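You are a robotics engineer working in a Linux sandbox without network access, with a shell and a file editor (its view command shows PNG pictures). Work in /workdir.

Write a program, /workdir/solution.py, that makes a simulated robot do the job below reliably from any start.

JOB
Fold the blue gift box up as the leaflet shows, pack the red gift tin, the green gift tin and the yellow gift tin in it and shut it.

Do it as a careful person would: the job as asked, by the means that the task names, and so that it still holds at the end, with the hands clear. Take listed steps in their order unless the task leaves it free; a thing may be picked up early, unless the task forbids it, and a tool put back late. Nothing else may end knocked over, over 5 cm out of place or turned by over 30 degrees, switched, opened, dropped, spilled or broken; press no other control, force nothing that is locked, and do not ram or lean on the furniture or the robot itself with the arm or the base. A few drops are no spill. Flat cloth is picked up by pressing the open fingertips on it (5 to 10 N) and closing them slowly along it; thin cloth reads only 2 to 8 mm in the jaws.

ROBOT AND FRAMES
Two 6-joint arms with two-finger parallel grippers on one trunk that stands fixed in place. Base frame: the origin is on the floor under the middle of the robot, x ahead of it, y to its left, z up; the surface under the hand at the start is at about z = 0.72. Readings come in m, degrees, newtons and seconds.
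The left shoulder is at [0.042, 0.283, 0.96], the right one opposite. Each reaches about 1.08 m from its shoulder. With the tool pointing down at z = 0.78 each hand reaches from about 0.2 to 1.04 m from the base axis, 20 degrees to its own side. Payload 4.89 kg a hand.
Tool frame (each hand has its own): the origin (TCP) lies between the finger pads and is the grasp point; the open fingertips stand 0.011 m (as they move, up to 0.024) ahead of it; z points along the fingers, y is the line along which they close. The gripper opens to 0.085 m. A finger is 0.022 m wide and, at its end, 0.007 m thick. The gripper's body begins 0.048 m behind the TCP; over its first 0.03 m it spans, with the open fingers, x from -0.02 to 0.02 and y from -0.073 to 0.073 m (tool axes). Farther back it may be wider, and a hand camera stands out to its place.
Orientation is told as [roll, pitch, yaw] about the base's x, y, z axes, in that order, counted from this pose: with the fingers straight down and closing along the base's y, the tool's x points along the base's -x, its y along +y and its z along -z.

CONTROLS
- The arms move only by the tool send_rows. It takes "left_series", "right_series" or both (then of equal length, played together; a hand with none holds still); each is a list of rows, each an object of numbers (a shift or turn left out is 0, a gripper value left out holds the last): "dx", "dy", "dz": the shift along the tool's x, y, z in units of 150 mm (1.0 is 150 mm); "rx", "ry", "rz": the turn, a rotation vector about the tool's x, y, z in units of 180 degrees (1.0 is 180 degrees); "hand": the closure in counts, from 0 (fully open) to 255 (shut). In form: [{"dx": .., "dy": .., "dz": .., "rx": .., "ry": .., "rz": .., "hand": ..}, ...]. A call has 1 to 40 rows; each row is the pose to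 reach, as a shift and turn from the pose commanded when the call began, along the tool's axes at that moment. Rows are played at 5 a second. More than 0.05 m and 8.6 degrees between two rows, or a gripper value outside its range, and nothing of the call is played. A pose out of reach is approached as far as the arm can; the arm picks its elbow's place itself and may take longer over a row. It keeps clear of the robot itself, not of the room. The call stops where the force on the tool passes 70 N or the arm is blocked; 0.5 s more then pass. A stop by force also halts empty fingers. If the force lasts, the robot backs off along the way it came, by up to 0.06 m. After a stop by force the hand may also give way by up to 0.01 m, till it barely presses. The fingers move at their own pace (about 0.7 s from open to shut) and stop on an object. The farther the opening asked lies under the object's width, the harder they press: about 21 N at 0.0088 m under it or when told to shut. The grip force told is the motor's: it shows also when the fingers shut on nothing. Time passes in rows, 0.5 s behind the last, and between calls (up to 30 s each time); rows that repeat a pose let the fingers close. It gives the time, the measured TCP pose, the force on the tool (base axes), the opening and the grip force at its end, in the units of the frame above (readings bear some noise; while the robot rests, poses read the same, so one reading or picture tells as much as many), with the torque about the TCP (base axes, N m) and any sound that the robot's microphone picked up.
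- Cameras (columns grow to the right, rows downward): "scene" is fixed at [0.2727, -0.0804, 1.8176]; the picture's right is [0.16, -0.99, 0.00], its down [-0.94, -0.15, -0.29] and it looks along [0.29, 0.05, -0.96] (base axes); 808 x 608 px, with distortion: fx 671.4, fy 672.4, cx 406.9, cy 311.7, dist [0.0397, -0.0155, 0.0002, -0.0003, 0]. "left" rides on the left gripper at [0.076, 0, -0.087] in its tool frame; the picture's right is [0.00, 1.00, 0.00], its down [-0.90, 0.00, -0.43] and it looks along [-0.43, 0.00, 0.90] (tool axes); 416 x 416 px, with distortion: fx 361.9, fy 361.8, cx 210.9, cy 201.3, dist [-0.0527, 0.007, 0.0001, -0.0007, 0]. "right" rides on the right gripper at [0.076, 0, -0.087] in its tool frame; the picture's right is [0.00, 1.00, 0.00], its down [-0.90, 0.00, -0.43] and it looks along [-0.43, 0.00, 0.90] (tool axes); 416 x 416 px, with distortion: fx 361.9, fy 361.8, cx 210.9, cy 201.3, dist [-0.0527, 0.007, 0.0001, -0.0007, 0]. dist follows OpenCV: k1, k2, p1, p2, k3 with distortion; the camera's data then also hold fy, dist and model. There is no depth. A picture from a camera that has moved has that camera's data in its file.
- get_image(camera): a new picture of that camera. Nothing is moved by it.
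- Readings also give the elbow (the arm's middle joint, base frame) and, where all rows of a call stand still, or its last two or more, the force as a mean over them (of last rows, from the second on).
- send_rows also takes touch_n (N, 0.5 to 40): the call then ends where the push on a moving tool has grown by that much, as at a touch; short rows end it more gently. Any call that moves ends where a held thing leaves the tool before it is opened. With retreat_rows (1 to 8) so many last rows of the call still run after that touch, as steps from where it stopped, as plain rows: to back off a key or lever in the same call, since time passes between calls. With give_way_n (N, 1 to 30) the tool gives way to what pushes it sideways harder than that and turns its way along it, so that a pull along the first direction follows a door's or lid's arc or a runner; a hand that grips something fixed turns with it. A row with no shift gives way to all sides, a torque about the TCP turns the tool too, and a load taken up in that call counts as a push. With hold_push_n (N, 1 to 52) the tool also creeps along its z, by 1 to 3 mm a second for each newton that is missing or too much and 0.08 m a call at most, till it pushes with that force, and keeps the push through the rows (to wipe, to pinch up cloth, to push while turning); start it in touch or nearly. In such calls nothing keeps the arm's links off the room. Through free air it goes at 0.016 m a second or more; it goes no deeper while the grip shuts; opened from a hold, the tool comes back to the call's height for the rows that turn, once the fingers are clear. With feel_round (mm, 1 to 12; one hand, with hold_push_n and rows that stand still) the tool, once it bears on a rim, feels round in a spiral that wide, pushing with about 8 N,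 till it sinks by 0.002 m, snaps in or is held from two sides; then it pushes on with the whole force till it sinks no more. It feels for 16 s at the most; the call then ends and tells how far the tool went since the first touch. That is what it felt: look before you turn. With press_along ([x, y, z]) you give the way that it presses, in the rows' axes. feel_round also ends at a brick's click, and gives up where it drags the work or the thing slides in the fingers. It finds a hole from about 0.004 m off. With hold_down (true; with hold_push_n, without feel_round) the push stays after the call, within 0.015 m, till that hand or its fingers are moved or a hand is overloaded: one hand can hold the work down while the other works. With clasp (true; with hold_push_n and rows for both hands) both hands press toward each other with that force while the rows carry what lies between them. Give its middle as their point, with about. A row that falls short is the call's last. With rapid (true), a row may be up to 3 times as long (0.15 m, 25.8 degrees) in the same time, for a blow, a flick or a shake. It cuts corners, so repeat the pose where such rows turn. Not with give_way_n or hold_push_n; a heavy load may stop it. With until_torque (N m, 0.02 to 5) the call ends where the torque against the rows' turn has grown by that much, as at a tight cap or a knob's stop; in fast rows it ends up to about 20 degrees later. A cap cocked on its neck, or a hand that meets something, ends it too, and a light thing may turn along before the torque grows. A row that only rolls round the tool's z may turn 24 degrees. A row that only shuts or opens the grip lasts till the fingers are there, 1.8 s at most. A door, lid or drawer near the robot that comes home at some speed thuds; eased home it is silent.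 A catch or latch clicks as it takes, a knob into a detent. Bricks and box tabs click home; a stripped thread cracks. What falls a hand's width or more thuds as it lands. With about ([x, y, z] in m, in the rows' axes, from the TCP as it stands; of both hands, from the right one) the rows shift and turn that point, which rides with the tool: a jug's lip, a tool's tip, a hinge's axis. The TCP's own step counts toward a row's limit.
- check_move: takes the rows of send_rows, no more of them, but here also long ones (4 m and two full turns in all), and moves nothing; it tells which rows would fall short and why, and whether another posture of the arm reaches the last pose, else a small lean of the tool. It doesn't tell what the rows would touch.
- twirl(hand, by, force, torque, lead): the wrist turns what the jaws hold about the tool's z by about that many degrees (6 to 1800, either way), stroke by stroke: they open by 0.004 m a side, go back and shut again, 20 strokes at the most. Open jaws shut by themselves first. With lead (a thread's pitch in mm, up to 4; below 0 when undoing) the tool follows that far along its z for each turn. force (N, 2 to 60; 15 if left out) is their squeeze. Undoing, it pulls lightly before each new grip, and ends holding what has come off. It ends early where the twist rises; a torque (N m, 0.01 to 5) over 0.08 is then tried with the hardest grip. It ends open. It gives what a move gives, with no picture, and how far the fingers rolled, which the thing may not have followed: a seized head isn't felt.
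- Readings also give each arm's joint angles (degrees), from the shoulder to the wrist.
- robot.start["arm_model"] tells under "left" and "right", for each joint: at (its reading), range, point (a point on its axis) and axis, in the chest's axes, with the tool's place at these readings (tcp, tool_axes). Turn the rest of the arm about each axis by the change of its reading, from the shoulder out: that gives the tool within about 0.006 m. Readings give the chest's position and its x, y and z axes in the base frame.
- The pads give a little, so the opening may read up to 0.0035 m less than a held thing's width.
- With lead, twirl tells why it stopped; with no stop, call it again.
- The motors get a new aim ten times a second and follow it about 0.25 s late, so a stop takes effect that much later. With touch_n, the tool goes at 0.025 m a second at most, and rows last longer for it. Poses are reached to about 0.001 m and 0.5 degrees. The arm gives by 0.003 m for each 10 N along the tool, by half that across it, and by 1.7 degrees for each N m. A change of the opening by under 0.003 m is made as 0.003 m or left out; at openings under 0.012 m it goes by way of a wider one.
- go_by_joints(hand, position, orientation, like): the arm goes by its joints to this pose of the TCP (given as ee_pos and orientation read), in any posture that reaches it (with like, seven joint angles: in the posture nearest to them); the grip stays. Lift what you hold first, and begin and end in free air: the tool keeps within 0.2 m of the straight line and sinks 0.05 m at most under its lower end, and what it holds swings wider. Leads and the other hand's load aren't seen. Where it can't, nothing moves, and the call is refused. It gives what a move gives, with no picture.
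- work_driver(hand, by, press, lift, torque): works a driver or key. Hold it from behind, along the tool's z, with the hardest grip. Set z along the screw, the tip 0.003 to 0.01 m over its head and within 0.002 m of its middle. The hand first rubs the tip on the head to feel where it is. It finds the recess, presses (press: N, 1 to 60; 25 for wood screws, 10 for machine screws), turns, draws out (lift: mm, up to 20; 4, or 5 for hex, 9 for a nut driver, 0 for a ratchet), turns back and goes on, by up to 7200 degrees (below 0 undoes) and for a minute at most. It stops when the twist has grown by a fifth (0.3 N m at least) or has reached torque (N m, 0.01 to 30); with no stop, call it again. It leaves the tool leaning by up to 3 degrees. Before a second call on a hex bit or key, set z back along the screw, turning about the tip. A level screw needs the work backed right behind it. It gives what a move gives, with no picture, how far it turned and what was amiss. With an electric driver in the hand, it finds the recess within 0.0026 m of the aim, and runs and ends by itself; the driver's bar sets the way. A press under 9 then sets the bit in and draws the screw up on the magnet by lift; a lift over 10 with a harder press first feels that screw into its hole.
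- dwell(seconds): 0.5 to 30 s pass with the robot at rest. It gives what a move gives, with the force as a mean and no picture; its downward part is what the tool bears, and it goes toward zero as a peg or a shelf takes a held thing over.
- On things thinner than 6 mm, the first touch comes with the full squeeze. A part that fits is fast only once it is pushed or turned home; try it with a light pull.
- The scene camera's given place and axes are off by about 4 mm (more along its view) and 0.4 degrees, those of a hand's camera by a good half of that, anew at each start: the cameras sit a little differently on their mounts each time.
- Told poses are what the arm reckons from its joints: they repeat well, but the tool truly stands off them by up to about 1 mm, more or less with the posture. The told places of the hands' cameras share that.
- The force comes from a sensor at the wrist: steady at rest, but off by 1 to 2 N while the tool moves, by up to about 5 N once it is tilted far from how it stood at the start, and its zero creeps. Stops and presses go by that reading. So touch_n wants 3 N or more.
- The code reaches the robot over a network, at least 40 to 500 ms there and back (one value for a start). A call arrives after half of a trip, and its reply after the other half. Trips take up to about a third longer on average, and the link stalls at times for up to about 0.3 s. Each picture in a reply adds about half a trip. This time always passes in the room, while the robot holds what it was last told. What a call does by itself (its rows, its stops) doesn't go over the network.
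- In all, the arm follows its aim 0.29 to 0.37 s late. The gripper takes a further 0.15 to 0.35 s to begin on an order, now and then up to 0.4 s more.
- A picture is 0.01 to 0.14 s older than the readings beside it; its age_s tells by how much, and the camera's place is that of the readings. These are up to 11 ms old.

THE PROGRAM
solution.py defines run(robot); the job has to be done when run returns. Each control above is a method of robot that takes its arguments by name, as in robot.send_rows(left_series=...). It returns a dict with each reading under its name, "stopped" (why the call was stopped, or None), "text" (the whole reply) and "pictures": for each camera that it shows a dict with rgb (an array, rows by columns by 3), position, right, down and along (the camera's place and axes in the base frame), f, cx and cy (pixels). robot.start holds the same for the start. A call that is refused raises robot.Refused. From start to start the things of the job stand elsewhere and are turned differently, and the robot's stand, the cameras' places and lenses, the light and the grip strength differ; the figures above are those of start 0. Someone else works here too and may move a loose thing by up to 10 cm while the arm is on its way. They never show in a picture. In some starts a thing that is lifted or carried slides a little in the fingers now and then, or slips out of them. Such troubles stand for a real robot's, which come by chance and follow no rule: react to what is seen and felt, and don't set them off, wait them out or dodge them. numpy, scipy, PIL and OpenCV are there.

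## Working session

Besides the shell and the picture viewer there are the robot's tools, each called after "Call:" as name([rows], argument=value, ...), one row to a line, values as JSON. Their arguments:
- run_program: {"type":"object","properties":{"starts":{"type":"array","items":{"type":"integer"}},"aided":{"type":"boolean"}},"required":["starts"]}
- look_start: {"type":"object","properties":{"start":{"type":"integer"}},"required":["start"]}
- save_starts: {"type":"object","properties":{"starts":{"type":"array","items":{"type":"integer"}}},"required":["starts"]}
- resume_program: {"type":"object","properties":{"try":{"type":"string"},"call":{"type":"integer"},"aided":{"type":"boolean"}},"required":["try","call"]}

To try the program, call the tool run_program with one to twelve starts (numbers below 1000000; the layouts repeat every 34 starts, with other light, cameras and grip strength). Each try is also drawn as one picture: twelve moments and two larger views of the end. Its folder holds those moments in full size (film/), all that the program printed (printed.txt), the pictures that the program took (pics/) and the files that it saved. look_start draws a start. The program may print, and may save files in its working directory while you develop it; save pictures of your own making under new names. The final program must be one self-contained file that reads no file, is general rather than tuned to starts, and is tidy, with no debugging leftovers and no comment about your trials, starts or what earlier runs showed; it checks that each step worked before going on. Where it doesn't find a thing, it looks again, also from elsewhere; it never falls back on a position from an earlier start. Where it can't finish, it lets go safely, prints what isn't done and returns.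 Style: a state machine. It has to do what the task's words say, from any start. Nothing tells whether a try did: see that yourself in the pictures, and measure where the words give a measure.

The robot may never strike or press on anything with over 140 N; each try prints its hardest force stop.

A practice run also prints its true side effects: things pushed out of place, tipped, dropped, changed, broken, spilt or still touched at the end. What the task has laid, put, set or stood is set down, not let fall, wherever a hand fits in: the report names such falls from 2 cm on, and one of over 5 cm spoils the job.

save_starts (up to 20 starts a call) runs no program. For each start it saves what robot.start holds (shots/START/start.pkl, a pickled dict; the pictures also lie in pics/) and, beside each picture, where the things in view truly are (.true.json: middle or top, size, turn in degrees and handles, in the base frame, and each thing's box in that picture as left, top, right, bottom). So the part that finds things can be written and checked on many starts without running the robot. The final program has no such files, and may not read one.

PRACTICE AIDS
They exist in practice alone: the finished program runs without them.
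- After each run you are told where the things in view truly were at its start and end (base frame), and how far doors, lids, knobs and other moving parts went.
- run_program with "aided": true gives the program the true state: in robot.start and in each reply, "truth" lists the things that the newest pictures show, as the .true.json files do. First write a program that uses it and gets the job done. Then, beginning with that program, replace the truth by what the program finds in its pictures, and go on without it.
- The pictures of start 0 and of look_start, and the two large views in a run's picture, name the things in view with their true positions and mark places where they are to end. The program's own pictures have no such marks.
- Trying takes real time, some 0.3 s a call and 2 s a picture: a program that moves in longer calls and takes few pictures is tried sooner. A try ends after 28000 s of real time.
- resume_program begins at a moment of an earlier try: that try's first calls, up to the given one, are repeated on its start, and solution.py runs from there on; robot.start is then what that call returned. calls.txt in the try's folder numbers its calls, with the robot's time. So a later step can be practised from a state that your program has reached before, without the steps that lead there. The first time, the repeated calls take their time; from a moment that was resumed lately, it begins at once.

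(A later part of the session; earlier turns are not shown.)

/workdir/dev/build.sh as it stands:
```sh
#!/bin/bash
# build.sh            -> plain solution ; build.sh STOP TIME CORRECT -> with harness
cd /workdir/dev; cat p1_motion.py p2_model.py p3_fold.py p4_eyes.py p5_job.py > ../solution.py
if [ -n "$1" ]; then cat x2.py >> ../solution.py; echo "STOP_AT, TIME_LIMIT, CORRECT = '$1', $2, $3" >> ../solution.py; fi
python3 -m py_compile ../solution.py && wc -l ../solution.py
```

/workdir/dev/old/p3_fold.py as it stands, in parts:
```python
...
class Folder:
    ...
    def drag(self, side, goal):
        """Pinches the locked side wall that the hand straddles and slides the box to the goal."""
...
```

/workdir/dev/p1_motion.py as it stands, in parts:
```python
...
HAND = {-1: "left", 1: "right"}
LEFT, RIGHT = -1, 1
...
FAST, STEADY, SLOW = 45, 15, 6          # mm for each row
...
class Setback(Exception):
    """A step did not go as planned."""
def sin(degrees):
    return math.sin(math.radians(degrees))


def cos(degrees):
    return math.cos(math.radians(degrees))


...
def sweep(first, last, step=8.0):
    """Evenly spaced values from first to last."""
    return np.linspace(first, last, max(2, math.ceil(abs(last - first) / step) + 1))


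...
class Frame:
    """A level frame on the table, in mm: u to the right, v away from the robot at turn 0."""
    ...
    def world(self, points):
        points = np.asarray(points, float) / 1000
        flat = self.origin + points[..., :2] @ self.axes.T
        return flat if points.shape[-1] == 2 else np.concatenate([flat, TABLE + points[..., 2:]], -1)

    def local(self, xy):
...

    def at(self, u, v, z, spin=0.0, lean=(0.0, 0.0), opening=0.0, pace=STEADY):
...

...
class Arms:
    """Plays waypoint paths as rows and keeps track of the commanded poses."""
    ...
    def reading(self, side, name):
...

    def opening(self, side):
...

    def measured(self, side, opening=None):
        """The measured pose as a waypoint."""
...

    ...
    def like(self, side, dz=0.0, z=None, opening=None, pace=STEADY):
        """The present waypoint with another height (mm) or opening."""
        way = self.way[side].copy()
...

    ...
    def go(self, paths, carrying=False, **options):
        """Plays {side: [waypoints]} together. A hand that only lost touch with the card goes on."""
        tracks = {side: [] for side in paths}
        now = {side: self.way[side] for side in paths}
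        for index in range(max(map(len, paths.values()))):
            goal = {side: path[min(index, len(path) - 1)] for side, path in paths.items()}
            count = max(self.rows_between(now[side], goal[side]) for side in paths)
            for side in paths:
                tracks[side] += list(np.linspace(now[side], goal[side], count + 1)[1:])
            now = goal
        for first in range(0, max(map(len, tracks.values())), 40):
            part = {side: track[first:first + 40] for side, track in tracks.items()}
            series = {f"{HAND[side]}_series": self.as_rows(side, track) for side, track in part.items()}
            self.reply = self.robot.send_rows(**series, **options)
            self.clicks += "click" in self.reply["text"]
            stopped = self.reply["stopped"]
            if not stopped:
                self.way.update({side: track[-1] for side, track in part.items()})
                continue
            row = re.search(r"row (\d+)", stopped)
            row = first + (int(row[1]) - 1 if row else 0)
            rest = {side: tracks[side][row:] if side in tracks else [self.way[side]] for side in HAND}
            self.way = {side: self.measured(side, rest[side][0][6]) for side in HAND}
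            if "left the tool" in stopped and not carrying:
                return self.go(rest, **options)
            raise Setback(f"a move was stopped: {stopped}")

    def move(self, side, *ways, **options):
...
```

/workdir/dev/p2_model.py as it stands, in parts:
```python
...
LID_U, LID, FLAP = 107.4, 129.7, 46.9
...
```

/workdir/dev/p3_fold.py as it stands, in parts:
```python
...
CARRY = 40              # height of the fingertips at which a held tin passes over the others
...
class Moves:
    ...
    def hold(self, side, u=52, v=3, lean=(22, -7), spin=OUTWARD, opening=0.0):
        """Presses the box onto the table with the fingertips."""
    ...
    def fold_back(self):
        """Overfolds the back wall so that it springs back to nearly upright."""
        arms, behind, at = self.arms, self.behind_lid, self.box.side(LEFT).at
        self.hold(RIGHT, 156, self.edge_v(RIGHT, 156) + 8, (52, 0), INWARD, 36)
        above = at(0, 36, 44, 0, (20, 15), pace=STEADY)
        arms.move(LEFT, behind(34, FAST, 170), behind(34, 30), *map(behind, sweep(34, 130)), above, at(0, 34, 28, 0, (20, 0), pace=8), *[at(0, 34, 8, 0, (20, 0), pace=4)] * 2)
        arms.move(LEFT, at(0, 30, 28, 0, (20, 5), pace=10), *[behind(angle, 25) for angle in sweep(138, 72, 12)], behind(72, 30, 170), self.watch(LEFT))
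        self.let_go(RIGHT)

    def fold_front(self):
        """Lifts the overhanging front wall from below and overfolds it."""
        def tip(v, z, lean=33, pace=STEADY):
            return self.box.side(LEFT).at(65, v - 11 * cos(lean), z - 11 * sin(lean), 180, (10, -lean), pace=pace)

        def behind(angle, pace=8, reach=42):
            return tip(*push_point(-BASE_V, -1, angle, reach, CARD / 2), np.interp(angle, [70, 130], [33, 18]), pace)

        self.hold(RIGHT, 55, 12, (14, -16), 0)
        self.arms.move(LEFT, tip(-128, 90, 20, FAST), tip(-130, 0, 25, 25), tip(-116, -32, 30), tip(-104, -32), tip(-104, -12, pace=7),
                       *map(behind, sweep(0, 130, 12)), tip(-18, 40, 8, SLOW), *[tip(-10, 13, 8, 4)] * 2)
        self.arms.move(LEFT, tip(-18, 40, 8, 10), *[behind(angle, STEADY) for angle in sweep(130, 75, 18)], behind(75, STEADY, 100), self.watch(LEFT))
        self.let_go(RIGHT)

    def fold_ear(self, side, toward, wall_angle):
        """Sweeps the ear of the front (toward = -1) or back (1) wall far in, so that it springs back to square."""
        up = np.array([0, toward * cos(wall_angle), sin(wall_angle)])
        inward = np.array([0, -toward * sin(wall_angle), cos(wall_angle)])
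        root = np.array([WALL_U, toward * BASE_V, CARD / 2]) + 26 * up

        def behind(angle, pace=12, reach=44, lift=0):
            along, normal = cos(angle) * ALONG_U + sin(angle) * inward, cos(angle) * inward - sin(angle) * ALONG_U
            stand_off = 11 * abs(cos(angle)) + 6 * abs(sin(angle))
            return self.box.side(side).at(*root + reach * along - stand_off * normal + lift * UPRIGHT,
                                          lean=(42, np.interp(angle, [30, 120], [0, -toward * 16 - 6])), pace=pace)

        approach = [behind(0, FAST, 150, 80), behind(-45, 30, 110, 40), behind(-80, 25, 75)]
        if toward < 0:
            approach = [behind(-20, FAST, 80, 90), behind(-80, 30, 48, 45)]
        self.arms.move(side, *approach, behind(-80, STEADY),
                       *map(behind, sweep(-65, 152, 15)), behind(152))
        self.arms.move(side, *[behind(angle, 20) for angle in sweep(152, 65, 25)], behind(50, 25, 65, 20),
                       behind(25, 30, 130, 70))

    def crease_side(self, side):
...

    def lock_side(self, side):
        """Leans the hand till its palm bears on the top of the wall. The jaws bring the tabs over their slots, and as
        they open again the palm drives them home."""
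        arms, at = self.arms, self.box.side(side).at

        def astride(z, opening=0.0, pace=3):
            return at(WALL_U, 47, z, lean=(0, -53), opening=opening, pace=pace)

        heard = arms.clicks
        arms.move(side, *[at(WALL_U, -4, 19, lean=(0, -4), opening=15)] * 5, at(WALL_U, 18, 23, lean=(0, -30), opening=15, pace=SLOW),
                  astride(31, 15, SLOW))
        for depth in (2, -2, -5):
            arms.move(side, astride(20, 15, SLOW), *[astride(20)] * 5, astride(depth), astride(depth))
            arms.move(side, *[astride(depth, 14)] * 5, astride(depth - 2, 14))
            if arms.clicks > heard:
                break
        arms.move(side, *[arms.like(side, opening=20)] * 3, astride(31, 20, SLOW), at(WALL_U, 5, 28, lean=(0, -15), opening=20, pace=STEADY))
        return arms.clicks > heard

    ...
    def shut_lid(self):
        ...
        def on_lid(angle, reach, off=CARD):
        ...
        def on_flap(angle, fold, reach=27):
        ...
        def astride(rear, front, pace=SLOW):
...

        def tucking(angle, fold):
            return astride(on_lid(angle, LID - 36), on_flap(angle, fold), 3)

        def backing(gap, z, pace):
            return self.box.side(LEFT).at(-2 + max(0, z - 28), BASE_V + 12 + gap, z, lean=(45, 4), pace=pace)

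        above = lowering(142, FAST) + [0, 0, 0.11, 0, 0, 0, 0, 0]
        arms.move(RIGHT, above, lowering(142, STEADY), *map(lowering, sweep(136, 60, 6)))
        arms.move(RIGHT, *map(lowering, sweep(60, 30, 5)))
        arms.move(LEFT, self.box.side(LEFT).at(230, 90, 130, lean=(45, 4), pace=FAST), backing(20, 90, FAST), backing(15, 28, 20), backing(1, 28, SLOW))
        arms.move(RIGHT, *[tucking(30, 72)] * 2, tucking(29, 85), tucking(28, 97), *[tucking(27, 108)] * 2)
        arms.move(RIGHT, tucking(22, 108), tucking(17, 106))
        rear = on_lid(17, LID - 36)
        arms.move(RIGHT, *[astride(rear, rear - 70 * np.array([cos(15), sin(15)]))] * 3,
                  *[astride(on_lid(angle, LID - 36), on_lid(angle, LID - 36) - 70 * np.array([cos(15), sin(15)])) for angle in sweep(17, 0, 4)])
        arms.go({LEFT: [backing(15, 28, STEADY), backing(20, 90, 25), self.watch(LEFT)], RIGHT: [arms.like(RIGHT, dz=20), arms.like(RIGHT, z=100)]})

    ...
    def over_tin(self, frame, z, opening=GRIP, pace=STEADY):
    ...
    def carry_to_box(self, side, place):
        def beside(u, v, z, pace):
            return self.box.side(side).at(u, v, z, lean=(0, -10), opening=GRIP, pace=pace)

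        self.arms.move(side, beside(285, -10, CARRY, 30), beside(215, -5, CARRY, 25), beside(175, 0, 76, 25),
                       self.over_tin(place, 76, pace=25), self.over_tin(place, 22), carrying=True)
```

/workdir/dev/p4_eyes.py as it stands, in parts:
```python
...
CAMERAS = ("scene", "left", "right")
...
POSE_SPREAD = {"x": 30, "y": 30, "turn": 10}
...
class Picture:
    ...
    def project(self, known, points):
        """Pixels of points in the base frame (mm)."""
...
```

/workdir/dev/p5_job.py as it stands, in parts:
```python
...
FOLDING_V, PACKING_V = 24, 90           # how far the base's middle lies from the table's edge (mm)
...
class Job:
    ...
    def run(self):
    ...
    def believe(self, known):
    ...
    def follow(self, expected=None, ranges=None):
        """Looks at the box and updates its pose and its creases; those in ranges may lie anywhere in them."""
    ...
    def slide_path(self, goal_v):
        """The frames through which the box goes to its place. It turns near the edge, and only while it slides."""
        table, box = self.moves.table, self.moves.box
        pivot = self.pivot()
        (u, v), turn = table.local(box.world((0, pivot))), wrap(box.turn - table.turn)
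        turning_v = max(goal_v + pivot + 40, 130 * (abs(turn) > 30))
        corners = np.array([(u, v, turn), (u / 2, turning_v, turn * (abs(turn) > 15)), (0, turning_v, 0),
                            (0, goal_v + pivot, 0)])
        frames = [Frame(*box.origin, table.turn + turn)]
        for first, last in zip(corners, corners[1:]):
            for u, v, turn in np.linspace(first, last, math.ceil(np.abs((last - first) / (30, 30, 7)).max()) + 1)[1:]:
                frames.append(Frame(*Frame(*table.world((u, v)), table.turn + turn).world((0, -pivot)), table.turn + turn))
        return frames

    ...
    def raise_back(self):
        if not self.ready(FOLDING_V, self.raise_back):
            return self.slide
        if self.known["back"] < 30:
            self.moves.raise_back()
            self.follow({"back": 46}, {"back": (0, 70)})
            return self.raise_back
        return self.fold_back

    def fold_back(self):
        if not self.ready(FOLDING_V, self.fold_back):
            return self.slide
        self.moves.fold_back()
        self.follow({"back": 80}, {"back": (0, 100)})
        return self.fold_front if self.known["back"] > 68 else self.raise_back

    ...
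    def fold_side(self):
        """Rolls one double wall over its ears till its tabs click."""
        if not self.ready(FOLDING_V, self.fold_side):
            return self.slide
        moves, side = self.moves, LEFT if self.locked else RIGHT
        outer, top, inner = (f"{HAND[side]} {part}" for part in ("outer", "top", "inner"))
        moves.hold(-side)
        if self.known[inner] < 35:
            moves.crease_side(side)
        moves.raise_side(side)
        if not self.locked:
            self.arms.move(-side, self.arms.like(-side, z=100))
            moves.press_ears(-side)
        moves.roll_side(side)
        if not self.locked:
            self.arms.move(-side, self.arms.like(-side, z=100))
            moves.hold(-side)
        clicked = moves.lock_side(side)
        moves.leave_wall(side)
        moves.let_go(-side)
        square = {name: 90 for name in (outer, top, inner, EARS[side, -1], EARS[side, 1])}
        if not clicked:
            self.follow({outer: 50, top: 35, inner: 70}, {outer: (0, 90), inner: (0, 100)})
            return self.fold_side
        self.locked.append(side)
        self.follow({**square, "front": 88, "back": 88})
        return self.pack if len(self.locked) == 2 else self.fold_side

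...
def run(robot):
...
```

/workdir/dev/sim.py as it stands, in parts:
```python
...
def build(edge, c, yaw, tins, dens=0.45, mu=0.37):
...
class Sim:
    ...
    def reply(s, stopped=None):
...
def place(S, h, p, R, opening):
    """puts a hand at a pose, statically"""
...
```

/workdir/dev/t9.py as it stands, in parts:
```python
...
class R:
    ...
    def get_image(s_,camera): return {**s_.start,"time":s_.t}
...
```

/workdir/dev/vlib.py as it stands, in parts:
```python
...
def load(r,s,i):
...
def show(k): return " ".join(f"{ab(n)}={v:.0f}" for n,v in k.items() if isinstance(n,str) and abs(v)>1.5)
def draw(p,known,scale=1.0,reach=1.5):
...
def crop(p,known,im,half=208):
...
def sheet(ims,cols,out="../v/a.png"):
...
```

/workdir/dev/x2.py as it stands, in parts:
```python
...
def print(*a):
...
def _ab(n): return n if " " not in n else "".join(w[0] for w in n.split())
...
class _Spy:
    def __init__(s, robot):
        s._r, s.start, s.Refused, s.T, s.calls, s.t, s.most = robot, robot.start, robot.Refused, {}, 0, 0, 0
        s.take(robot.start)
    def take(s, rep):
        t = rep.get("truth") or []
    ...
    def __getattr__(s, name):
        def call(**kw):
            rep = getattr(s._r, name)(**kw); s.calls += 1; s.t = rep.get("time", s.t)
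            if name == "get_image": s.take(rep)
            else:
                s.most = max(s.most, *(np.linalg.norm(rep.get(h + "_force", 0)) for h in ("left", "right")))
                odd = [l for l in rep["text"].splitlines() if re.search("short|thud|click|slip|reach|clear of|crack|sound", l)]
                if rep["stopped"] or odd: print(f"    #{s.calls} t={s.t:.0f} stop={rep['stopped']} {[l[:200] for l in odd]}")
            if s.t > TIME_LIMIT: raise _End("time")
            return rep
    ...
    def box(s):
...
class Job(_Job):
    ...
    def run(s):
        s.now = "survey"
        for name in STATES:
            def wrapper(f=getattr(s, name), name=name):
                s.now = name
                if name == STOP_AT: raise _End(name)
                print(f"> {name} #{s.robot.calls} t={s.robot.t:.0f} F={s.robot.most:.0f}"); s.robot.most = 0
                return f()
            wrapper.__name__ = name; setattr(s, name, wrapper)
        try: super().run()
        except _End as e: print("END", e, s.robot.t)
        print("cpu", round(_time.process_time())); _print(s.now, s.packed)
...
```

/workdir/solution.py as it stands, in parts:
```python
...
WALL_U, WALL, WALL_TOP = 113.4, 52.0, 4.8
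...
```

```bash
cd /workdir/dev; mkdir -p old/v28; cp p?_*.py old/v28/
python3 - <<'E'
import re
def sub(f,a,b):
    s=open(f).read(); assert s.count(a)==1,(f,a,s.count(a)); open(f,'w').write(s.replace(a,b))
sub('p1_motion.py','''            stopped = self.reply["stopped"]
            if not stopped:
                self.way.update({side: track[-1] for side, track in part.items()})
                continue
            row = re.search(r"row (\\d+)", stopped)
            row = first + (int(row[1]) - 1 if row else 0)
            rest = {side: tracks[side][row:] if side in tracks else [self.way[side]] for side in HAND}
            self.way = {side: self.measured(side, rest[side][0][6]) for side in HAND}
            if "left the tool" in stopped and not carrying:
                return self.go(rest, **options)
            raise Setback(f"a move was stopped: {stopped}")
''','''            short = re.search(r"out of reach.*?row (\\d+).*?short by ([\\d.]+) m", self.reply["text"])
            stopped = self.reply["stopped"] or short and short[0]
            if not stopped:
                self.way.update({side: track[-1] for side, track in part.items()})
                continue
            row = re.search(r"row (\\d+)", stopped)
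            row = first + (int(row[1]) - 1 if row else 0)
            if self.reply["stopped"]:
                rest = {side: tracks[side][row:] if side in tracks else [self.way[side]] for side in HAND}
                self.way = {side: self.measured(side, rest[side][0][6]) for side in HAND}
                if "left the tool" in stopped and not carrying:
                    return self.go(rest, **options)
            else:
                self.way.update({side: self.measured(side, track[row][6]) for side, track in tracks.items()})
                if float(short[2]) < 0.012:
                    return self.go({side: track[row + 1:] for side, track in tracks.items()}, carrying, **options)
            raise Setback(f"a move was stopped: {stopped}")
''')
sub('p3_fold.py','''tip(-130, 0, 25, 25), tip(-116, -32, 30), tip(-104, -32), tip(-104, -12, pace=7),''','''tip(-130, 0, 22, 25), tip(-118, -30, 26), tip(-106, -30, 27), tip(-104, -12, pace=7),''')
sub('p3_fold.py','''    def fold_back(self):''','''    def fold_back(self, angle):''')
sub('p3_fold.py','''arms.move(LEFT, behind(34, FAST, 170), behind(34, 30), *map(behind, sweep(34, 130)), above,''','''under = np.clip(angle - 10, 22, 34)
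        arms.move(LEFT, behind(under, FAST, 170), behind(under, 30), *map(behind, sweep(under, 130)), above,''')
sub('p3_fold.py','''lean=(42, np.interp(angle, [30, 120], [0, -toward * 16 - 6])), pace=pace)''','''lean=(42, np.interp(angle, [-20, 30, 120], leans)), pace=pace)''')
sub('p3_fold.py','''        approach = [behind(0, FAST, 150, 80), behind(-45, 30, 110, 40), behind(-80, 25, 75)]
        if toward < 0:
            approach = [behind(-20, FAST, 80, 90), behind(-80, 30, 48, 45)]
''','''        if toward < 0:
            leans = 16, 5, 10
            approach = [behind(-20, FAST, 80, 90), behind(-80, 30, 48, 45)]
        else:
            leans = 0, 0, -22
            approach = [behind(0, FAST, 150, 80), behind(-45, 30, 110, 40), behind(-80, 25, 75)]
''')
sub('p3_fold.py','''    def lock_side(self, side):''','''    def drag(self, side, v):
        """The hand that grips a side wall draws the box that much farther from the robot."""
        self.box = Frame(*self.box.world((0, v)), self.box.turn)
        self.arms.move(side, self.box.side(side).at(WALL_U, -4, 19, lean=(0, -4), pace=10))

    def lock_side(self, side):''')
sub('p3_fold.py','''        self.arms.move(side, beside(285, -10, CARRY, 30), beside(215, -5, CARRY, 25), beside(175, 0, 76, 25),
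                       self.over_tin(place, 76, pace=25), self.over_tin(place, 22), carrying=True)''','''        u = self.box.side(side).local(place.origin)[0]
        self.arms.move(side, beside(285, -30, CARRY, 30), beside(215, -35, CARRY, 25), beside(175, -35, 76, 25),
                       beside(u, -35, 76, 25), self.over_tin(place, 76), self.over_tin(place, 22), carrying=True)''')
sub('p5_job.py','''self.moves.fold_back()''','''self.moves.fold_back(self.known["back"])''')
sub('p5_job.py','''self.follow({"back": 46}, {"back": (0, 70)})''','''self.follow({"back": 36}, {"back": (0, 70)})''')
sub('p5_job.py','''if self.known["back"] < 30:''','''if self.known["back"] < 25:''')
sub('p5_job.py','''        if not self.locked:
            self.arms.move(-side, self.arms.like(-side, z=100))
            moves.hold(-side)
        clicked''','''        self.arms.move(-side, self.arms.like(-side, z=100))
        moves.drag(side, PACKING_V - 6 - moves.table.local(moves.box.origin)[1])
        self.known.update(zip(POSE_SPREAD, moves.box.origin * 1000))
        moves.hold(-side)
        clicked''')
sub('p5_job.py','''        frames = [Frame(*box.origin, table.turn + turn)]
''','''        if self.known["back"] > 20:
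            corners = np.array([(u, v, turn), (u / 2, max((v + goal_v) / 2, goal_v + 15 + 3 * abs(turn)), turn / 2), corners[-1]])
        frames = [Frame(*box.origin, table.turn + turn)]
''')
E
cat >> x2.py <<'E'
import sys as _sys
SNAP, RESUME, _go = {}, None, Arms.go
def _stroke():
    f = _sys._getframe(2)
    while f.f_code.co_name in ("go", "move", "_go2"): f = f.f_back
    return f.f_code.co_name
def _go2(s, paths, *a, **kw):
    name = s.robot.stroke = _stroke()
    if name not in SNAP or getattr(s, "inside", 0): return _go(s, paths, *a, **kw)
    every, cams = SNAP[name]; n = max(map(len, paths.values())); s.inside = 1
    try:
        for i in range(0, n, every):
            _go(s, {k: list(p[i:i + every]) or [p[-1]] for k, p in paths.items()}, *a, **kw)
            s.robot.T = {}; k = len(_SNAPS); _SNAPS.append(0)
            for c in cams: cv2.imwrite(f"snap_{k:03d}_{c}.png", s.robot.get_image(camera=c)["pictures"][c]["rgb"][..., ::-1])
            true = s.robot.box(); old = getattr(s, "old", {}); s.old = {**old, **true}
            print(f"   S{k} {name}", *[f"{HAND[h][0]}F={s.reading(h, 'force').round().astype(int).tolist()} w={s.opening(h):.0f}" for h in paths],
                  *[f"{_ab(k)}={v:.0f}" for k, v in true.items() if abs(v - old.get(k, 999)) > 1])
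    finally: s.inside = 0
Arms.go, _SNAPS = _go2, []
E
python3 - <<'E'
def sub(f,a,b):
    s=open(f).read(); assert s.count(a)==1,(f,a,s.count(a)); open(f,'w').write(s.replace(a,b))
sub('/workdir/dev/x2.py','''print(f"    #{s.calls} t={s.t:.0f} stop={rep['stopped']} {[l[:200] for l in odd]}")''','''print(f"    #{s.calls} {s.stroke} t={s.t:.0f}", str(rep['stopped'] or '').replace('; the commanded pose is now the measured one', '')[:120], *[l[:200] for l in odd])''')
sub('/workdir/dev/x2.py','''        s.take(robot.start)
''','''        s.take(robot.start); s.stroke = ""
        if RESUME: s.start = {**robot.start, "pictures": {c: robot.get_image(camera=c)["pictures"][c] for c in CAMERAS}}
''')
sub('/workdir/dev/x2.py','''        try: super().run()
''','''        if RESUME:
            s.believe(RESUME["known"]); s.moves.table = Frame(*RESUME["table"]); s.calibrated = True
            s.locked, s.packed, s.pictures = RESUME["locked"], RESUME["packed"], None
            for side in HAND: s.arms.way[side][6] = 0
            s.survey = getattr(s, RESUME["state"])
        try: super().run()
''')
E
cat > res.py <<'E'
"""res.py run start look state stop 'SNAP dict' [extra file]: build a solution that resumes after that look"""
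import sys, pickle, subprocess, os
r,s,i,state,stop,snap=sys.argv[1:7]; d=f"/workdir/runs/{int(r):03d}_start{s}"
e=pickle.load(open(f"{d}/look_{int(i):03d}.pkl","rb")); n=pickle.load(open(f"{d}/look_{int(i)+1:03d}.pkl","rb"))
R=dict(known={k:round(float(v),2) for k,v in n["known"].items()},table=[float(x) for x in n["table"]],locked=n["locked"],packed=n["packed"],state=state)
subprocess.run(["./build.sh",stop,str(n["t"]+int(os.environ.get("MORE",30))),os.environ.get("CORRECT","True")])
open("../solution.py","a").write(f"RESUME={R}\nSNAP={snap}\n"+(open(sys.argv[7]).read() if len(sys.argv)>7 else ""))
print("resume",os.path.basename(d),"call",e["call"],"t",e["t"])
E
sed -n 1,3p ../runs/028_start76/calls.txt | cut -c1-150; sed -n 224,242p ../runs/028_start76/calls.txt | cut -c1-110
python3 res.py 28 76 33 shut none '{"shut_lid":(3,["scene","left"]),"press_lid":(2,["scene","left"])}'
```

```text
1 0.2 s get_image
2 2.0 s send_rows
3 2.1 s get_image
224 577.2 s get_image
225 577.4 s get_image
226 577.6 s get_image
227 588.4 s send_rows
228 590.1 s send_rows
229 592.2 s send_rows
230 596.5 s send_rows
231 600.6 s send_rows
232 602.9 s send_rows
233 605.7 s send_rows
234 609.0 s send_rows
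235 614.3 s send_rows
236 616.1 s send_rows
237 618.9 s send_rows
238 620.0 s send_rows
239 620.1 s get_image
240 620.3 s get_image
241 620.5 s get_image
242 631.3 s send_rows
1374 ../solution.py
resume 028_start76 call 226 t 577.1
```

Call:
resume_program(try="028_start76", call=226, aided=true)

```text
start 76: the program ran to its end; ended at 651 s after 82 calls; force stops 0; side effects: none; picture: runs/030_start76/film.png
truly, at the start (base frame, m): blue gift box middle [0.688, 0.062, 0.721], turned -87.0 degrees; red gift tin middle [0.702, -0.225, 0.731], turned -2.0 degrees; blue gift box inside top [0.692, 0.062, 0.722], turned -87.0 degrees; green gift tin middle [0.867, -0.227, 0.731], turned -158.0 degrees; yellow gift tin middle [0.857, 0.414, 0.731], turned -108.0 degrees; blue gift box right inner wall middle [0.698, -0.136, 0.721], turned to 0.0 degrees (shut 90.0, open 0.0); blue gift box right wall top middle [0.696, -0.108, 0.721], turned to 0.0 degrees (shut 90.0, open 0.0); blue gift box right front ear middle [0.604, -0.085, 0.721], turned to -0.0 degrees (shut 90.0, open 0.0); blue gift box right outer wall middle [0.695, -0.08, 0.721], turned to 0.0 degrees (shut 90.0, open 0.0); blue gift box left inner wall middle [0.679, 0.26, 0.721], turned to 0.0 degrees (shut 90.0, open 0.0); blue gift box right back ear middle [0.785, -0.077, 0.721], turned to 0.0 degrees (shut 90.0, open 0.0); blue gift box left wall top middle [0.68, 0.232, 0.721], turned to 0.0 degrees (shut 90.0, open 0.0); blue gift box left front ear middle [0.591, 0.2, 0.721], turned to -0.0 degrees (shut 90.0, open 0.0); blue gift box left outer wall middle [0.681, 0.203, 0.721], turned to 0.0 degrees (shut 90.0, open 0.0); blue gift box left back ear middle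 [0.772, 0.209, 0.721], turned to 0.0 degrees (shut 90.0, open 0.0); blue gift box front wall middle [0.596, 0.057, 0.721], turned to 0.0 degrees (shut 90.0, open 0.0)
truly, at the end (base frame, m): blue gift box middle [0.65, 0.001, 0.721], turned -90.0 degrees; red gift tin middle [0.652, 0.076, 0.733], turned 1.0 degrees; blue gift box lid middle [0.661, 0.001, 0.81], turned to 53.8 degrees (shut 90.0, open 0.0); blue gift box back wall middle [0.715, 0.002, 0.747], turned to 91.4 degrees (shut 90.0, open 0.0); blue gift box tuck flap middle [0.587, 0.001, 0.838], turned to 58.6 degrees (shut 90.0, open 0.0); blue gift box left lid wing middle [0.647, 0.109, 0.796], turned to 88.3 degrees (shut 90.0, open 0.0); blue gift box right wall top middle [0.65, -0.112, 0.773], turned to 94.4 degrees (shut 90.0, open 0.0); blue gift box left wall top middle [0.65, 0.115, 0.773], turned to 95.3 degrees (shut 90.0, open 0.0); blue gift box right inner wall middle [0.65, -0.11, 0.747], turned to 84.8 degrees (shut 90.0, open 0.0); blue gift box right outer wall middle [0.65, -0.115, 0.747], turned to 89.5 degrees (shut 90.0, open 0.0); blue gift box left outer wall middle [0.65, 0.117, 0.747], turned to 89.5 degrees (shut 90.0, open 0.0); blue gift box front wall middle [0.584, 0.001, 0.747], turned to 90.9 degrees (shut 90.0, open 0.0)
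truly, parts that move: blue gift box right inner wall turns from 90 (shut) to 0 (open) degrees: 0 at the start, 0 to 137 on the way, 84.8 at the end; blue gift box right wall top turns from 90 (shut) to 0 (open) degrees: 0 at the start, 0 to 95.3 on the way, 94.4 at the end; blue gift box right front ear turns from 90 (shut) to 0 (open) degrees: -0 at the start, -66.6 to 147.3 on the way, 89.6 at the end; blue gift box right outer wall turns from 90 (shut) to 0 (open) degrees: 0 at the start, -0.1 to 91.7 on the way, 89.5 at the end; blue gift box left inner wall turns from 90 (shut) to 0 (open) degrees: 0 at the start, -0.5 to 136.2 on the way, 83.9 at the end; blue gift box right back ear turns from 90 (shut) to 0 (open) degrees: 0 at the start, -26.5 to 143 on the way, 89.6 at the end; blue gift box left wall top turns from 90 (shut) to 0 (open) degrees: 0 at the start, 0 to 96.8 on the way, 95.3 at the end; blue gift box left front ear turns from 90 (shut) to 0 (open) degrees: -0 at the start, -66.6 to 147.1 on the way, 89.6 at the end
shut ['red', 'green', 'yellow']
```

```bash
cd /workdir/dev; cut -c1-200 ../runs/030_start76/log.txt; ls ../runs/030_start76 | grep -c snap
```

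```text
> shut #0 t=0 F=0
  L0 follow 1s sup 778/1286 err -0.1 -0.4 0.2 | lw=88 rw=89 lt=95 rt=94 lo=90 ro=90 li=84 ri=85 flap=74 lid=-35 front=90 x=649
   S0 shut_lid rF=[1, -2, 1] w=84 flap=94 lid=-36 rw=89 lw=88 back=91 rt=94 lt=95 ri=85 ro=90 li=84 lo=90 x=649 y=1 turn=0
   S1 shut_lid rF=[1, -1, 0] w=85 flap=74 lid=-30
   S2 shut_lid rF=[1, 0, 0] w=85 lid=-13 front=90
   S3 shut_lid rF=[1, -1, 1] w=85 lid=6
   S4 shut_lid rF=[1, 0, 0] w=85 lid=21
   S5 shut_lid rF=[1, -1, 0] w=85 lid=27
   S6 shut_lid rF=[2, -1, 0] w=85 lid=37
   S7 shut_lid rF=[1, 0, 2] w=85 lid=52
   S8 shut_lid rF=[2, -1, 1] w=85 lid=57
   S9 shut_lid lF=[0, -1, 0] w=0
   S10 shut_lid lF=[0, 0, 0] w=0
   S11 shut_lid rF=[0, -1, 1] w=49 flap=86 lid=59
   S12 shut_lid rF=[-2, -2, 1] w=41 flap=104 lid=62
   S13 shut_lid rF=[-1, -1, 1] w=42 lid=71
   S14 shut_lid rF=[1, -2, 1] w=70 flap=74
   S15 shut_lid rF=[0, -2, 1] w=70 lid=78
   S16 shut_lid rF=[0, -2, 4] w=71 flap=63 front=91 lid=87
   S17 shut_lid lF=[0, 0, 0] w=0 rF=[0, -1, 0] w=70 lid=58
   S18 press_lid rF=[-1, 0, 1] w=0 lid=84
   S19 press_lid rF=[-5, -4, 21] w=0 flap=45 lid=88
    #65 press_lid t=635 stopped in row 5 (right hand): the held thing left the tool
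   S20 press_lid rF=[-1, -1, 0] w=0 flap=59 lid=63
   S21 press_lid rF=[0, -2, 0] w=0 lid=54
  L1 follow 2s sup 500/1070 err -0.7 -0.1 -0.0 | flap=59 lid=54 back=91 | MISS flap+32 lid-20
> shut #75 t=640 F=22
   S22 shut_lid rF=[0, 0, 0] w=84
END time 650.5
cpu 5
46
```

```bash
cd /workdir/dev; cat > snaps.py <<'E'
import sys, cv2, numpy as np
d=sys.argv[1]; ims=[]
for k in sys.argv[2].split(","):
    for c in sys.argv[3].split(","):
        im=cv2.imread(f"../runs/{d}/snap_{int(k):03d}_{c}.png")
        if c=="scene":
            x,y,h=map(int,sys.argv[4].split(",")); im=cv2.resize(im[max(0,y-h):y+h,x-h:x+h],(416,416),interpolation=cv2.INTER_CUBIC)
        ims.append(cv2.putText(im.copy(),k,(5,20),0,0.7,(0,0,255),2))
n=int(sys.argv[5]) if len(sys.argv)>5 else 4; ims+=[ims[0]*0]*(-len(ims)%n)
cv2.imwrite("../v/a.png",np.vstack([np.hstack(ims[i:i+n]) for i in range(0,len(ims),n)]))
E
python3 - <<'E'
exec(open('/workdir/dev/vlib.py').read())
e=load(28,76,33); print(e["pics"][0].project(e["known"],np.array([640,0,770.])))
E
python3 snaps.py 030_start76 10,12,13,14,15,16,17,19 scene 370,290,110
```

```text
[379.20459562 360.91233435]
```

```bash
cd /workdir/dev; python3 snaps.py 030_start76 10,12,13,14,15,16,17,19 scene 380,360,110
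```

```text
(no output)
```

View /workdir/v/a.png

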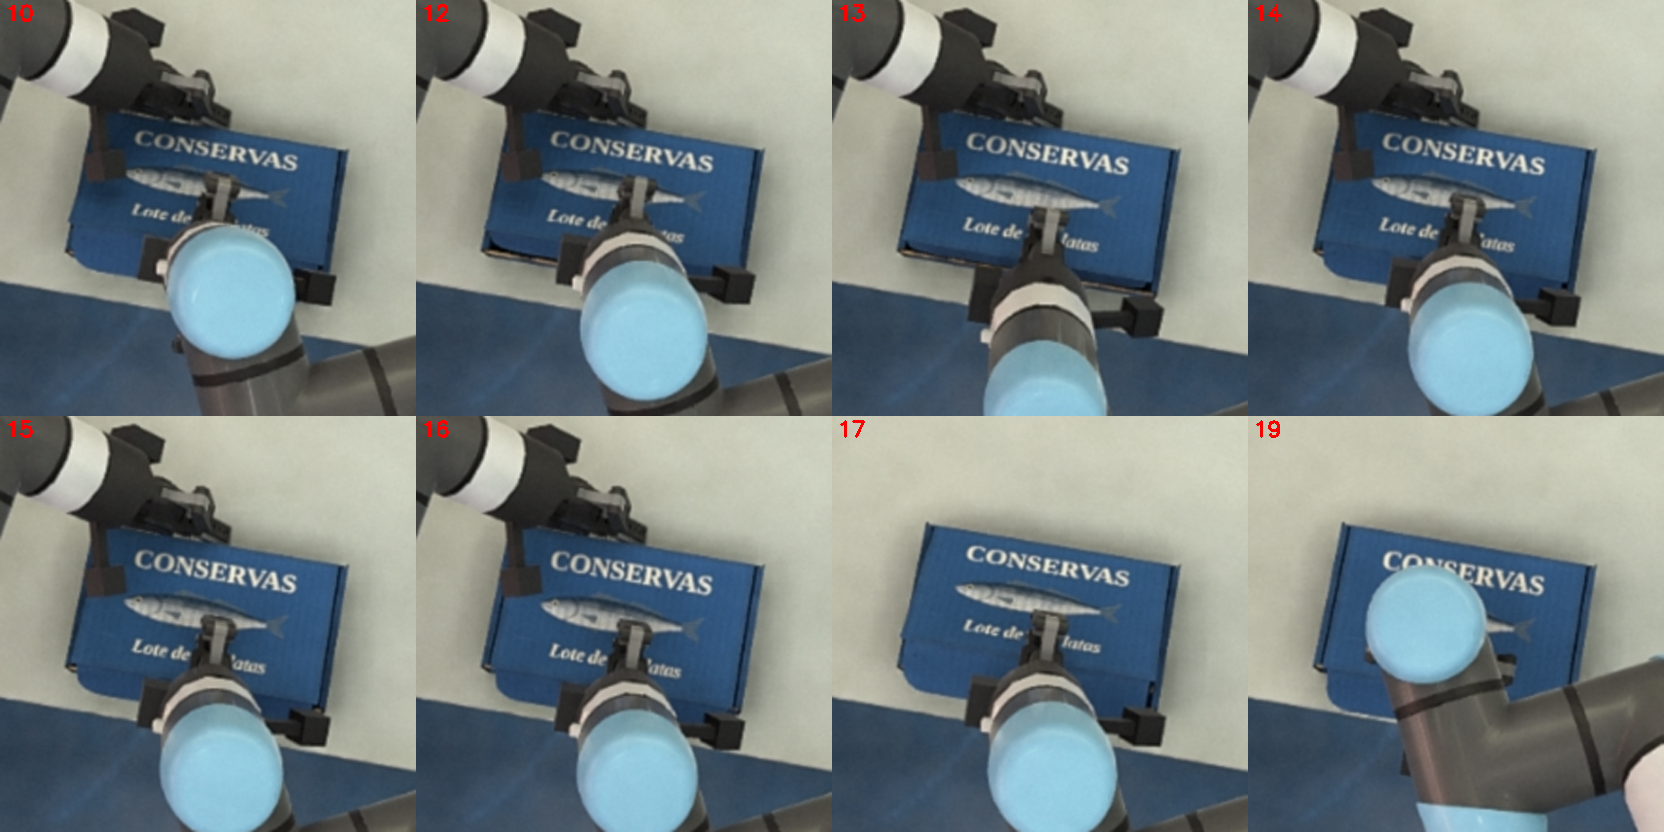

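```bash
cd /workdir/dev; python3 - <<'E'
def sub(f,a,b):
    s=open(f).read(); assert s.count(a)==1,(f,a,s.count(a)); open(f,'w').write(s.replace(a,b))
sub('p3_fold.py','''        def tucking(angle, fold):
            return astride(on_lid(angle, LID - 36), on_flap(angle, fold), 3)
''','''        def tucking(angle, fold, reach=27):
            return astride(on_lid(angle, LID - 36), on_flap(angle, fold, reach), 3)

        def pressing(angle):
            rear = on_lid(angle, LID - 36)
            return astride(rear, rear - 66 * np.array([cos(10), sin(10)]))
''')
sub('p3_fold.py','''        arms.move(RIGHT, tucking(22, 108), tucking(17, 106))
        rear = on_lid(17, LID - 36)
        arms.move(RIGHT, *[astride(rear, rear - 70 * np.array([cos(15), sin(15)]))] * 3,
                  *[astride(on_lid(angle, LID - 36), on_lid(angle, LID - 36) - 70 * np.array([cos(15), sin(15)])) for angle in sweep(17, 0, 4)])
''','''        arms.move(RIGHT, tucking(22, 108), tucking(17, 106, 24), tucking(13, 101, 19), *[tucking(10, 96, 14)] * 2)
        arms.move(RIGHT, *[pressing(9)] * 3, *map(pressing, sweep(9, 0, 3)))
''')
E
python3 res.py 28 76 33 shut none '{"shut_lid":(3,["scene"]),"press_lid":(2,["scene"])}'
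cd ../runs; grep -H "MISS" 028_start{73,76,92,99}/log.txt | sed 's/028_start//; s/.log.txt: */ /; s/follow [0-9]*s//' | cut -c1-190
```

```text
1376 ../solution.py
resume 028_start76 call 226 t 577.1
73 L18  sup 594/1073 err 1.6 -0.6 -0.2 | rfe=-33 lfe=-33 x=573 | MISS rfe+33 lfe+33
73 L20  sup 520/972 err 13.1 -0.2 -0.0 | rt=94 rfe=90 ro=90 ri=85 rbe=90 x=577 | MISS lid-13 x+13
73 L39  sup 723/1074 err 0.2 -1.1 0.0 | flap=57 lid=53 back=91 | MISS lw-12 flap+30 lid+38
73 L40  sup 814/1051 err 0.1 -1.0 0.4 | lid=92 flap=88 | MISS lw-18 lid-8
76 L14  sup 493/986 err -0.5 -0.0 -0.0 | lfe=-33 rfe=-33 | MISS lfe+33 rfe+33
76 L15  sup 521/986 err 0.6 0.0 -0.1 | rfe=76 lfe=76 rbe=74 lbe=76 | MISS rfe+25
76 L32  sup 682/1243 err -1.1 -0.6 0.1 | rw=89 lw=88 | MISS rw+16
76 L34  sup 506/1081 err -1.2 -0.3 0.1 | flap=59 lid=53 back=91 | MISS rw-8 flap+31 lid-19
76 L35  sup 673/988 err -0.1 -0.2 -0.3 | lid=91 flap=88 | MISS lid-9
76 L36  sup 703/1095 err 99.0 99.0 99.0 | | MISS rw-9 lid-22 flap+12
92 L14  sup 411/729 err 0.2 0.3 0.0 | lw=57 | MISS lw-46
92 L17  sup 567/1031 err 0.8 0.6 0.3 | lfe=-33 rfe=-33 x=634 turn=-2 | MISS lfe+33 rfe+33
92 L18  sup 516/1001 err 0.5 0.6 0.4 | lfe=76 rfe=76 rbe=74 lbe=75 | MISS rfe+33
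92 L21  sup 396/1086 err 1.3 -0.2 -0.6 | lw=62 li=-44 lt=82 lfe=85 lo=48 x=628 | MISS lw-21 li+45 lt-83 lo-48
92 L39  sup 809/1062 err 0.3 0.2 -0.1 | lid=91 flap=88 back=91 | MISS lid-8
99 L2  sup 465/727 err -2.8 -1.0 0.5 | x=577 y=2 turn=0 | MISS x-3
99 L8  sup 574/1051 err 0.4 -0.4 0.6 | rfe=-34 lfe=-34 | MISS rfe+34 lfe+34
99 L9  sup 562/985 err 2.5 -0.2 0.6 | rfe=78 lfe=77 lbe=77 rbe=75 | MISS x+3
99 L10  sup 548/1131 err 3.3 -0.2 0.7 | rt=94 rfe=90 ro=90 ri=85 rbe=90 x=579 | MISS x+3
99 L11  sup 548/1146 err 5.3 -0.7 -0.2 | lt=94 lfe=90 lo=90 li=86 x=588 y=5 turn=-5 | MISS x+5
99 L28  sup 746/994 err 0.2 0.3 0.3 | lid=91 flap=89 | MISS rw-17 lid-8
```

Call:
resume_program(try="028_start76", call=226, aided=true)

```text
start 76: the program ran to its end; ended at 637 s after 57 calls; force stops 0; side effects: none; picture: runs/031_start76/film.png
truly, at the start (base frame, m): blue gift box middle [0.688, 0.062, 0.721], turned -87.0 degrees; red gift tin middle [0.702, -0.225, 0.731], turned -2.0 degrees; blue gift box inside top [0.692, 0.062, 0.722], turned -87.0 degrees; green gift tin middle [0.867, -0.227, 0.731], turned -158.0 degrees; yellow gift tin middle [0.857, 0.414, 0.731], turned -108.0 degrees; blue gift box right inner wall middle [0.698, -0.136, 0.721], turned to 0.0 degrees (shut 90.0, open 0.0); blue gift box right wall top middle [0.696, -0.108, 0.721], turned to 0.0 degrees (shut 90.0, open 0.0); blue gift box right front ear middle [0.604, -0.085, 0.721], turned to -0.0 degrees (shut 90.0, open 0.0); blue gift box right outer wall middle [0.695, -0.08, 0.721], turned to 0.0 degrees (shut 90.0, open 0.0); blue gift box left inner wall middle [0.679, 0.26, 0.721], turned to 0.0 degrees (shut 90.0, open 0.0); blue gift box right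 back ear middle [0.785, -0.077, 0.721], turned to 0.0 degrees (shut 90.0, open 0.0); blue gift box left wall top middle [0.68, 0.232, 0.721], turned to 0.0 degrees (shut 90.0, open 0.0); blue gift box left front ear middle [0.591, 0.2, 0.721], turned to -0.0 degrees (shut 90.0, open 0.0); blue gift box left outer wall middle [0.681, 0.203, 0.721], turned to 0.0 degrees (shut 90.0, open 0.0); blue gift box left back ear middle [0.772, 0.209, 0.721], turned to 0.0 degrees (shut 90.0, open 0.0); blue gift box front wall middle [0.596, 0.057, 0.721], turned to 0.0 degrees (shut 90.0, open 0.0)
truly, at the end (base frame, m): blue gift box right wall top middle [0.65, -0.112, 0.773], turned to 94.4 degrees (shut 90.0, open 0.0); blue gift box left wall top middle [0.65, 0.115, 0.773], turned to 95.3 degrees (shut 90.0, open 0.0); blue gift box right front ear middle [0.613, -0.112, 0.746], turned to 89.6 degrees (shut 90.0, open 0.0); blue gift box right lid wing middle [0.647, -0.106, 0.751], turned to 89.3 degrees (shut 90.0, open 0.0); blue gift box left lid wing middle [0.647, 0.109, 0.751], turned to 88.8 degrees (shut 90.0, open 0.0); blue gift box right outer wall middle [0.65, -0.115, 0.747], turned to 89.5 degrees (shut 90.0, open 0.0); blue gift box left outer wall middle [0.65, 0.117, 0.747], turned to 89.5 degrees (shut 90.0, open 0.0); blue gift box right inner wall middle [0.65, -0.11, 0.747], turned to 84.8 degrees (shut 90.0, open 0.0); blue gift box left inner wall middle [0.65, 0.112, 0.747], turned to 83.8 degrees (shut 90.0, open 0.0); blue gift box lid middle [0.65, 0.001, 0.771], turned to 90.8 degrees (shut 90.0, open 0.0); blue gift box front wall middle [0.583, 0.001, 0.747], turned to 89.2 degrees (shut 90.0, open 0.0); blue gift box tuck flap middle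 [0.586, 0.001, 0.746], turned to 88.7 degrees (shut 90.0, open 0.0); blue gift box back wall middle [0.715, 0.001, 0.747], turned to 91.0 degrees (shut 90.0, open 0.0)
truly, parts that move: blue gift box right inner wall turns from 90 (shut) to 0 (open) degrees: 0 at the start, 0 to 84.8 on the way, 84.8 at the end; blue gift box right wall top turns from 90 (shut) to 0 (open) degrees: 0 at the start, 0 to 94.4 on the way, 94.4 at the end; blue gift box right front ear turns from 90 (shut) to 0 (open) degrees: -0 at the start, -0 to 89.6 on the way, 89.6 at the end; blue gift box right outer wall turns from 90 (shut) to 0 (open) degrees: 0 at the start, 0 to 89.5 on the way, 89.5 at the end; blue gift box left inner wall turns from 90 (shut) to 0 (open) degrees: 0 at the start, 0 to 83.8 on the way, 83.8 at the end; blue gift box right back ear turns from 90 (shut) to 0 (open) degrees: 0 at the start, 0 to 0 on the way, 0 at the end; blue gift box left wall top turns from 90 (shut) to 0 (open) degrees: 0 at the start, 0 to 95.4 on the way, 95.3 at the end; blue gift box left front ear turns from 90 (shut) to 0 (open) degrees: -0 at the start, -0 to -0 on the way, -0 at the end
shut ['red', 'green', 'yellow']
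```

```bash
cd /workdir/dev; grep -E "S1[1-9]|S2" ../runs/031_start76/log.txt | cut -c1-120; python3 - <<'E'
exec(open('/workdir/dev/vlib.py').read())
ims=[]
for s,i in ((73,20),(99,11)):
    e=load(28,s,i); k={**e["known"],**(e["args"][0] or {}),**e["true"]}; print(show(k))
    for p in e["pics"]:
        im=draw(p,k)
        if p.camera=="scene": im=cv2.resize(crop(p,k,im,130),(416,416),interpolation=cv2.INTER_CUBIC)
        ims.append(cv2.resize(im,(560,560),interpolation=cv2.INTER_CUBIC))
sheet(ims,3)
E
```

```text
   S2 shut_lid rF=[1, -1, 0] w=84 lid=-13 front=90
   S11 shut_lid rF=[-1, -1, 2] w=47 flap=87 lid=59
   S12 shut_lid rF=[-2, -1, 1] w=40 flap=106 lid=63
   S13 shut_lid rF=[0, -1, 2] w=40 flap=100 lid=74
   S14 shut_lid rF=[1, -1, 1] w=40 flap=99 lid=78
   S15 shut_lid rF=[1, -1, 0] w=67 lid=79
   S16 shut_lid rF=[1, -1, 2] w=67 flap=94 lid=85
   S17 shut_lid rF=[0, -1, 1] w=67 flap=92 lid=88
   S18 shut_lid lF=[0, 0, 0] w=0 rF=[0, -1, 0] w=67
   S19 press_lid rF=[0, 0, 0] w=0
   S20 press_lid rF=[-3, -2, 8] w=0 flap=89 lid=91
   S21 press_lid rF=[0, 0, 0] w=0
   S22 press_lid rF=[0, -2, 0] w=0
front=88 back=88 lfe=78 lbe=75 lw=6 lo=-2 rfe=90 rbe=90 ro=90 rt=94 ri=85 x=577
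front=88 back=88 lfe=90 lbe=90 lw=6 lo=90 lt=94 li=86 rfe=90 rbe=90 ro=90 rt=94 ri=85 x=588 y=5 turn=-5
```

View /workdir/v/a.png

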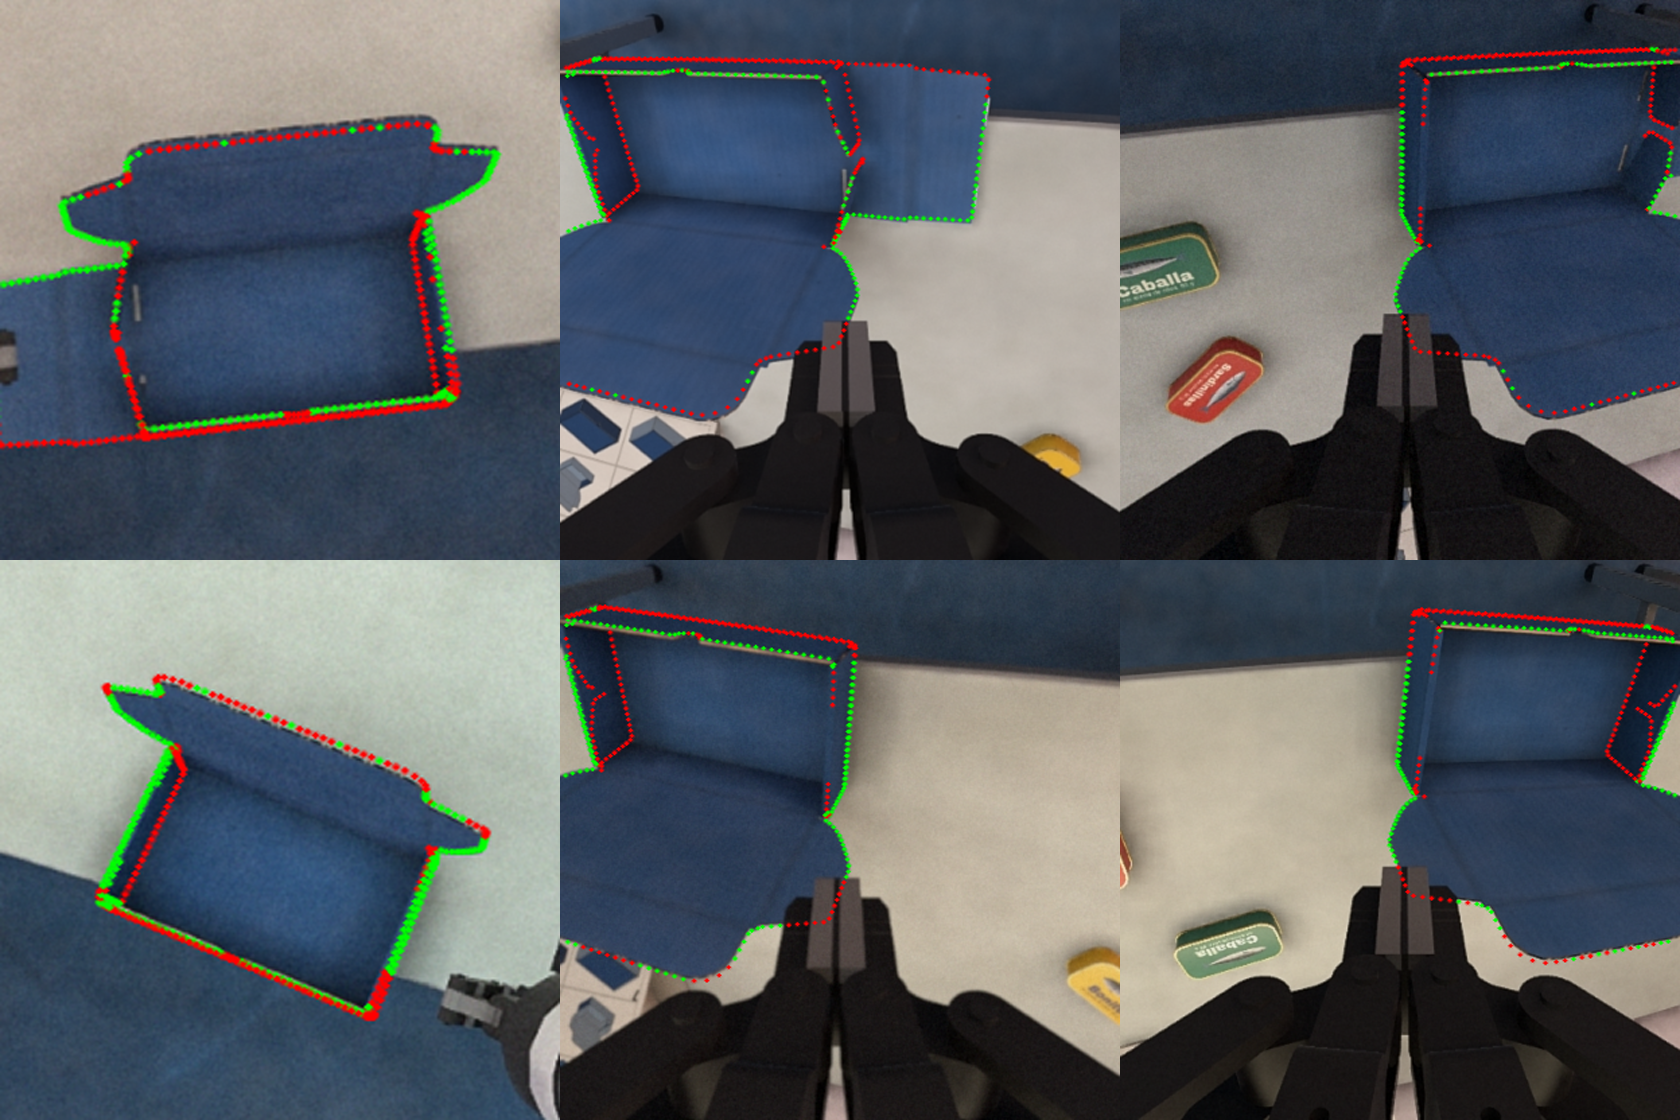

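```bash
cd /workdir/dev; python3 - <<'E'
exec(open('/workdir/dev/vlib.py').read())
ims=[]
for s,i in ((76,14),(76,15),(76,32)):
    e=load(28,s,i); k={**e["known"],**(e["args"][0] or {}),**e["true"]}
    for p in e["pics"]:
        v=np.log(p.rgb[...,2]+p.rgb[...,1]+0.02); v=cv2.GaussianBlur(v,(0,0),0.7)
        im=np.uint8(np.clip((v+1.5)/1.6,0,1)*255)[...,None].repeat(3,2)
        if p.camera=="scene": im=cv2.resize(crop(p,k,im,130),(416,416),interpolation=cv2.INTER_CUBIC)
        ims.append(im)
sheet(ims,3)
E
```

```text
(no output)
```

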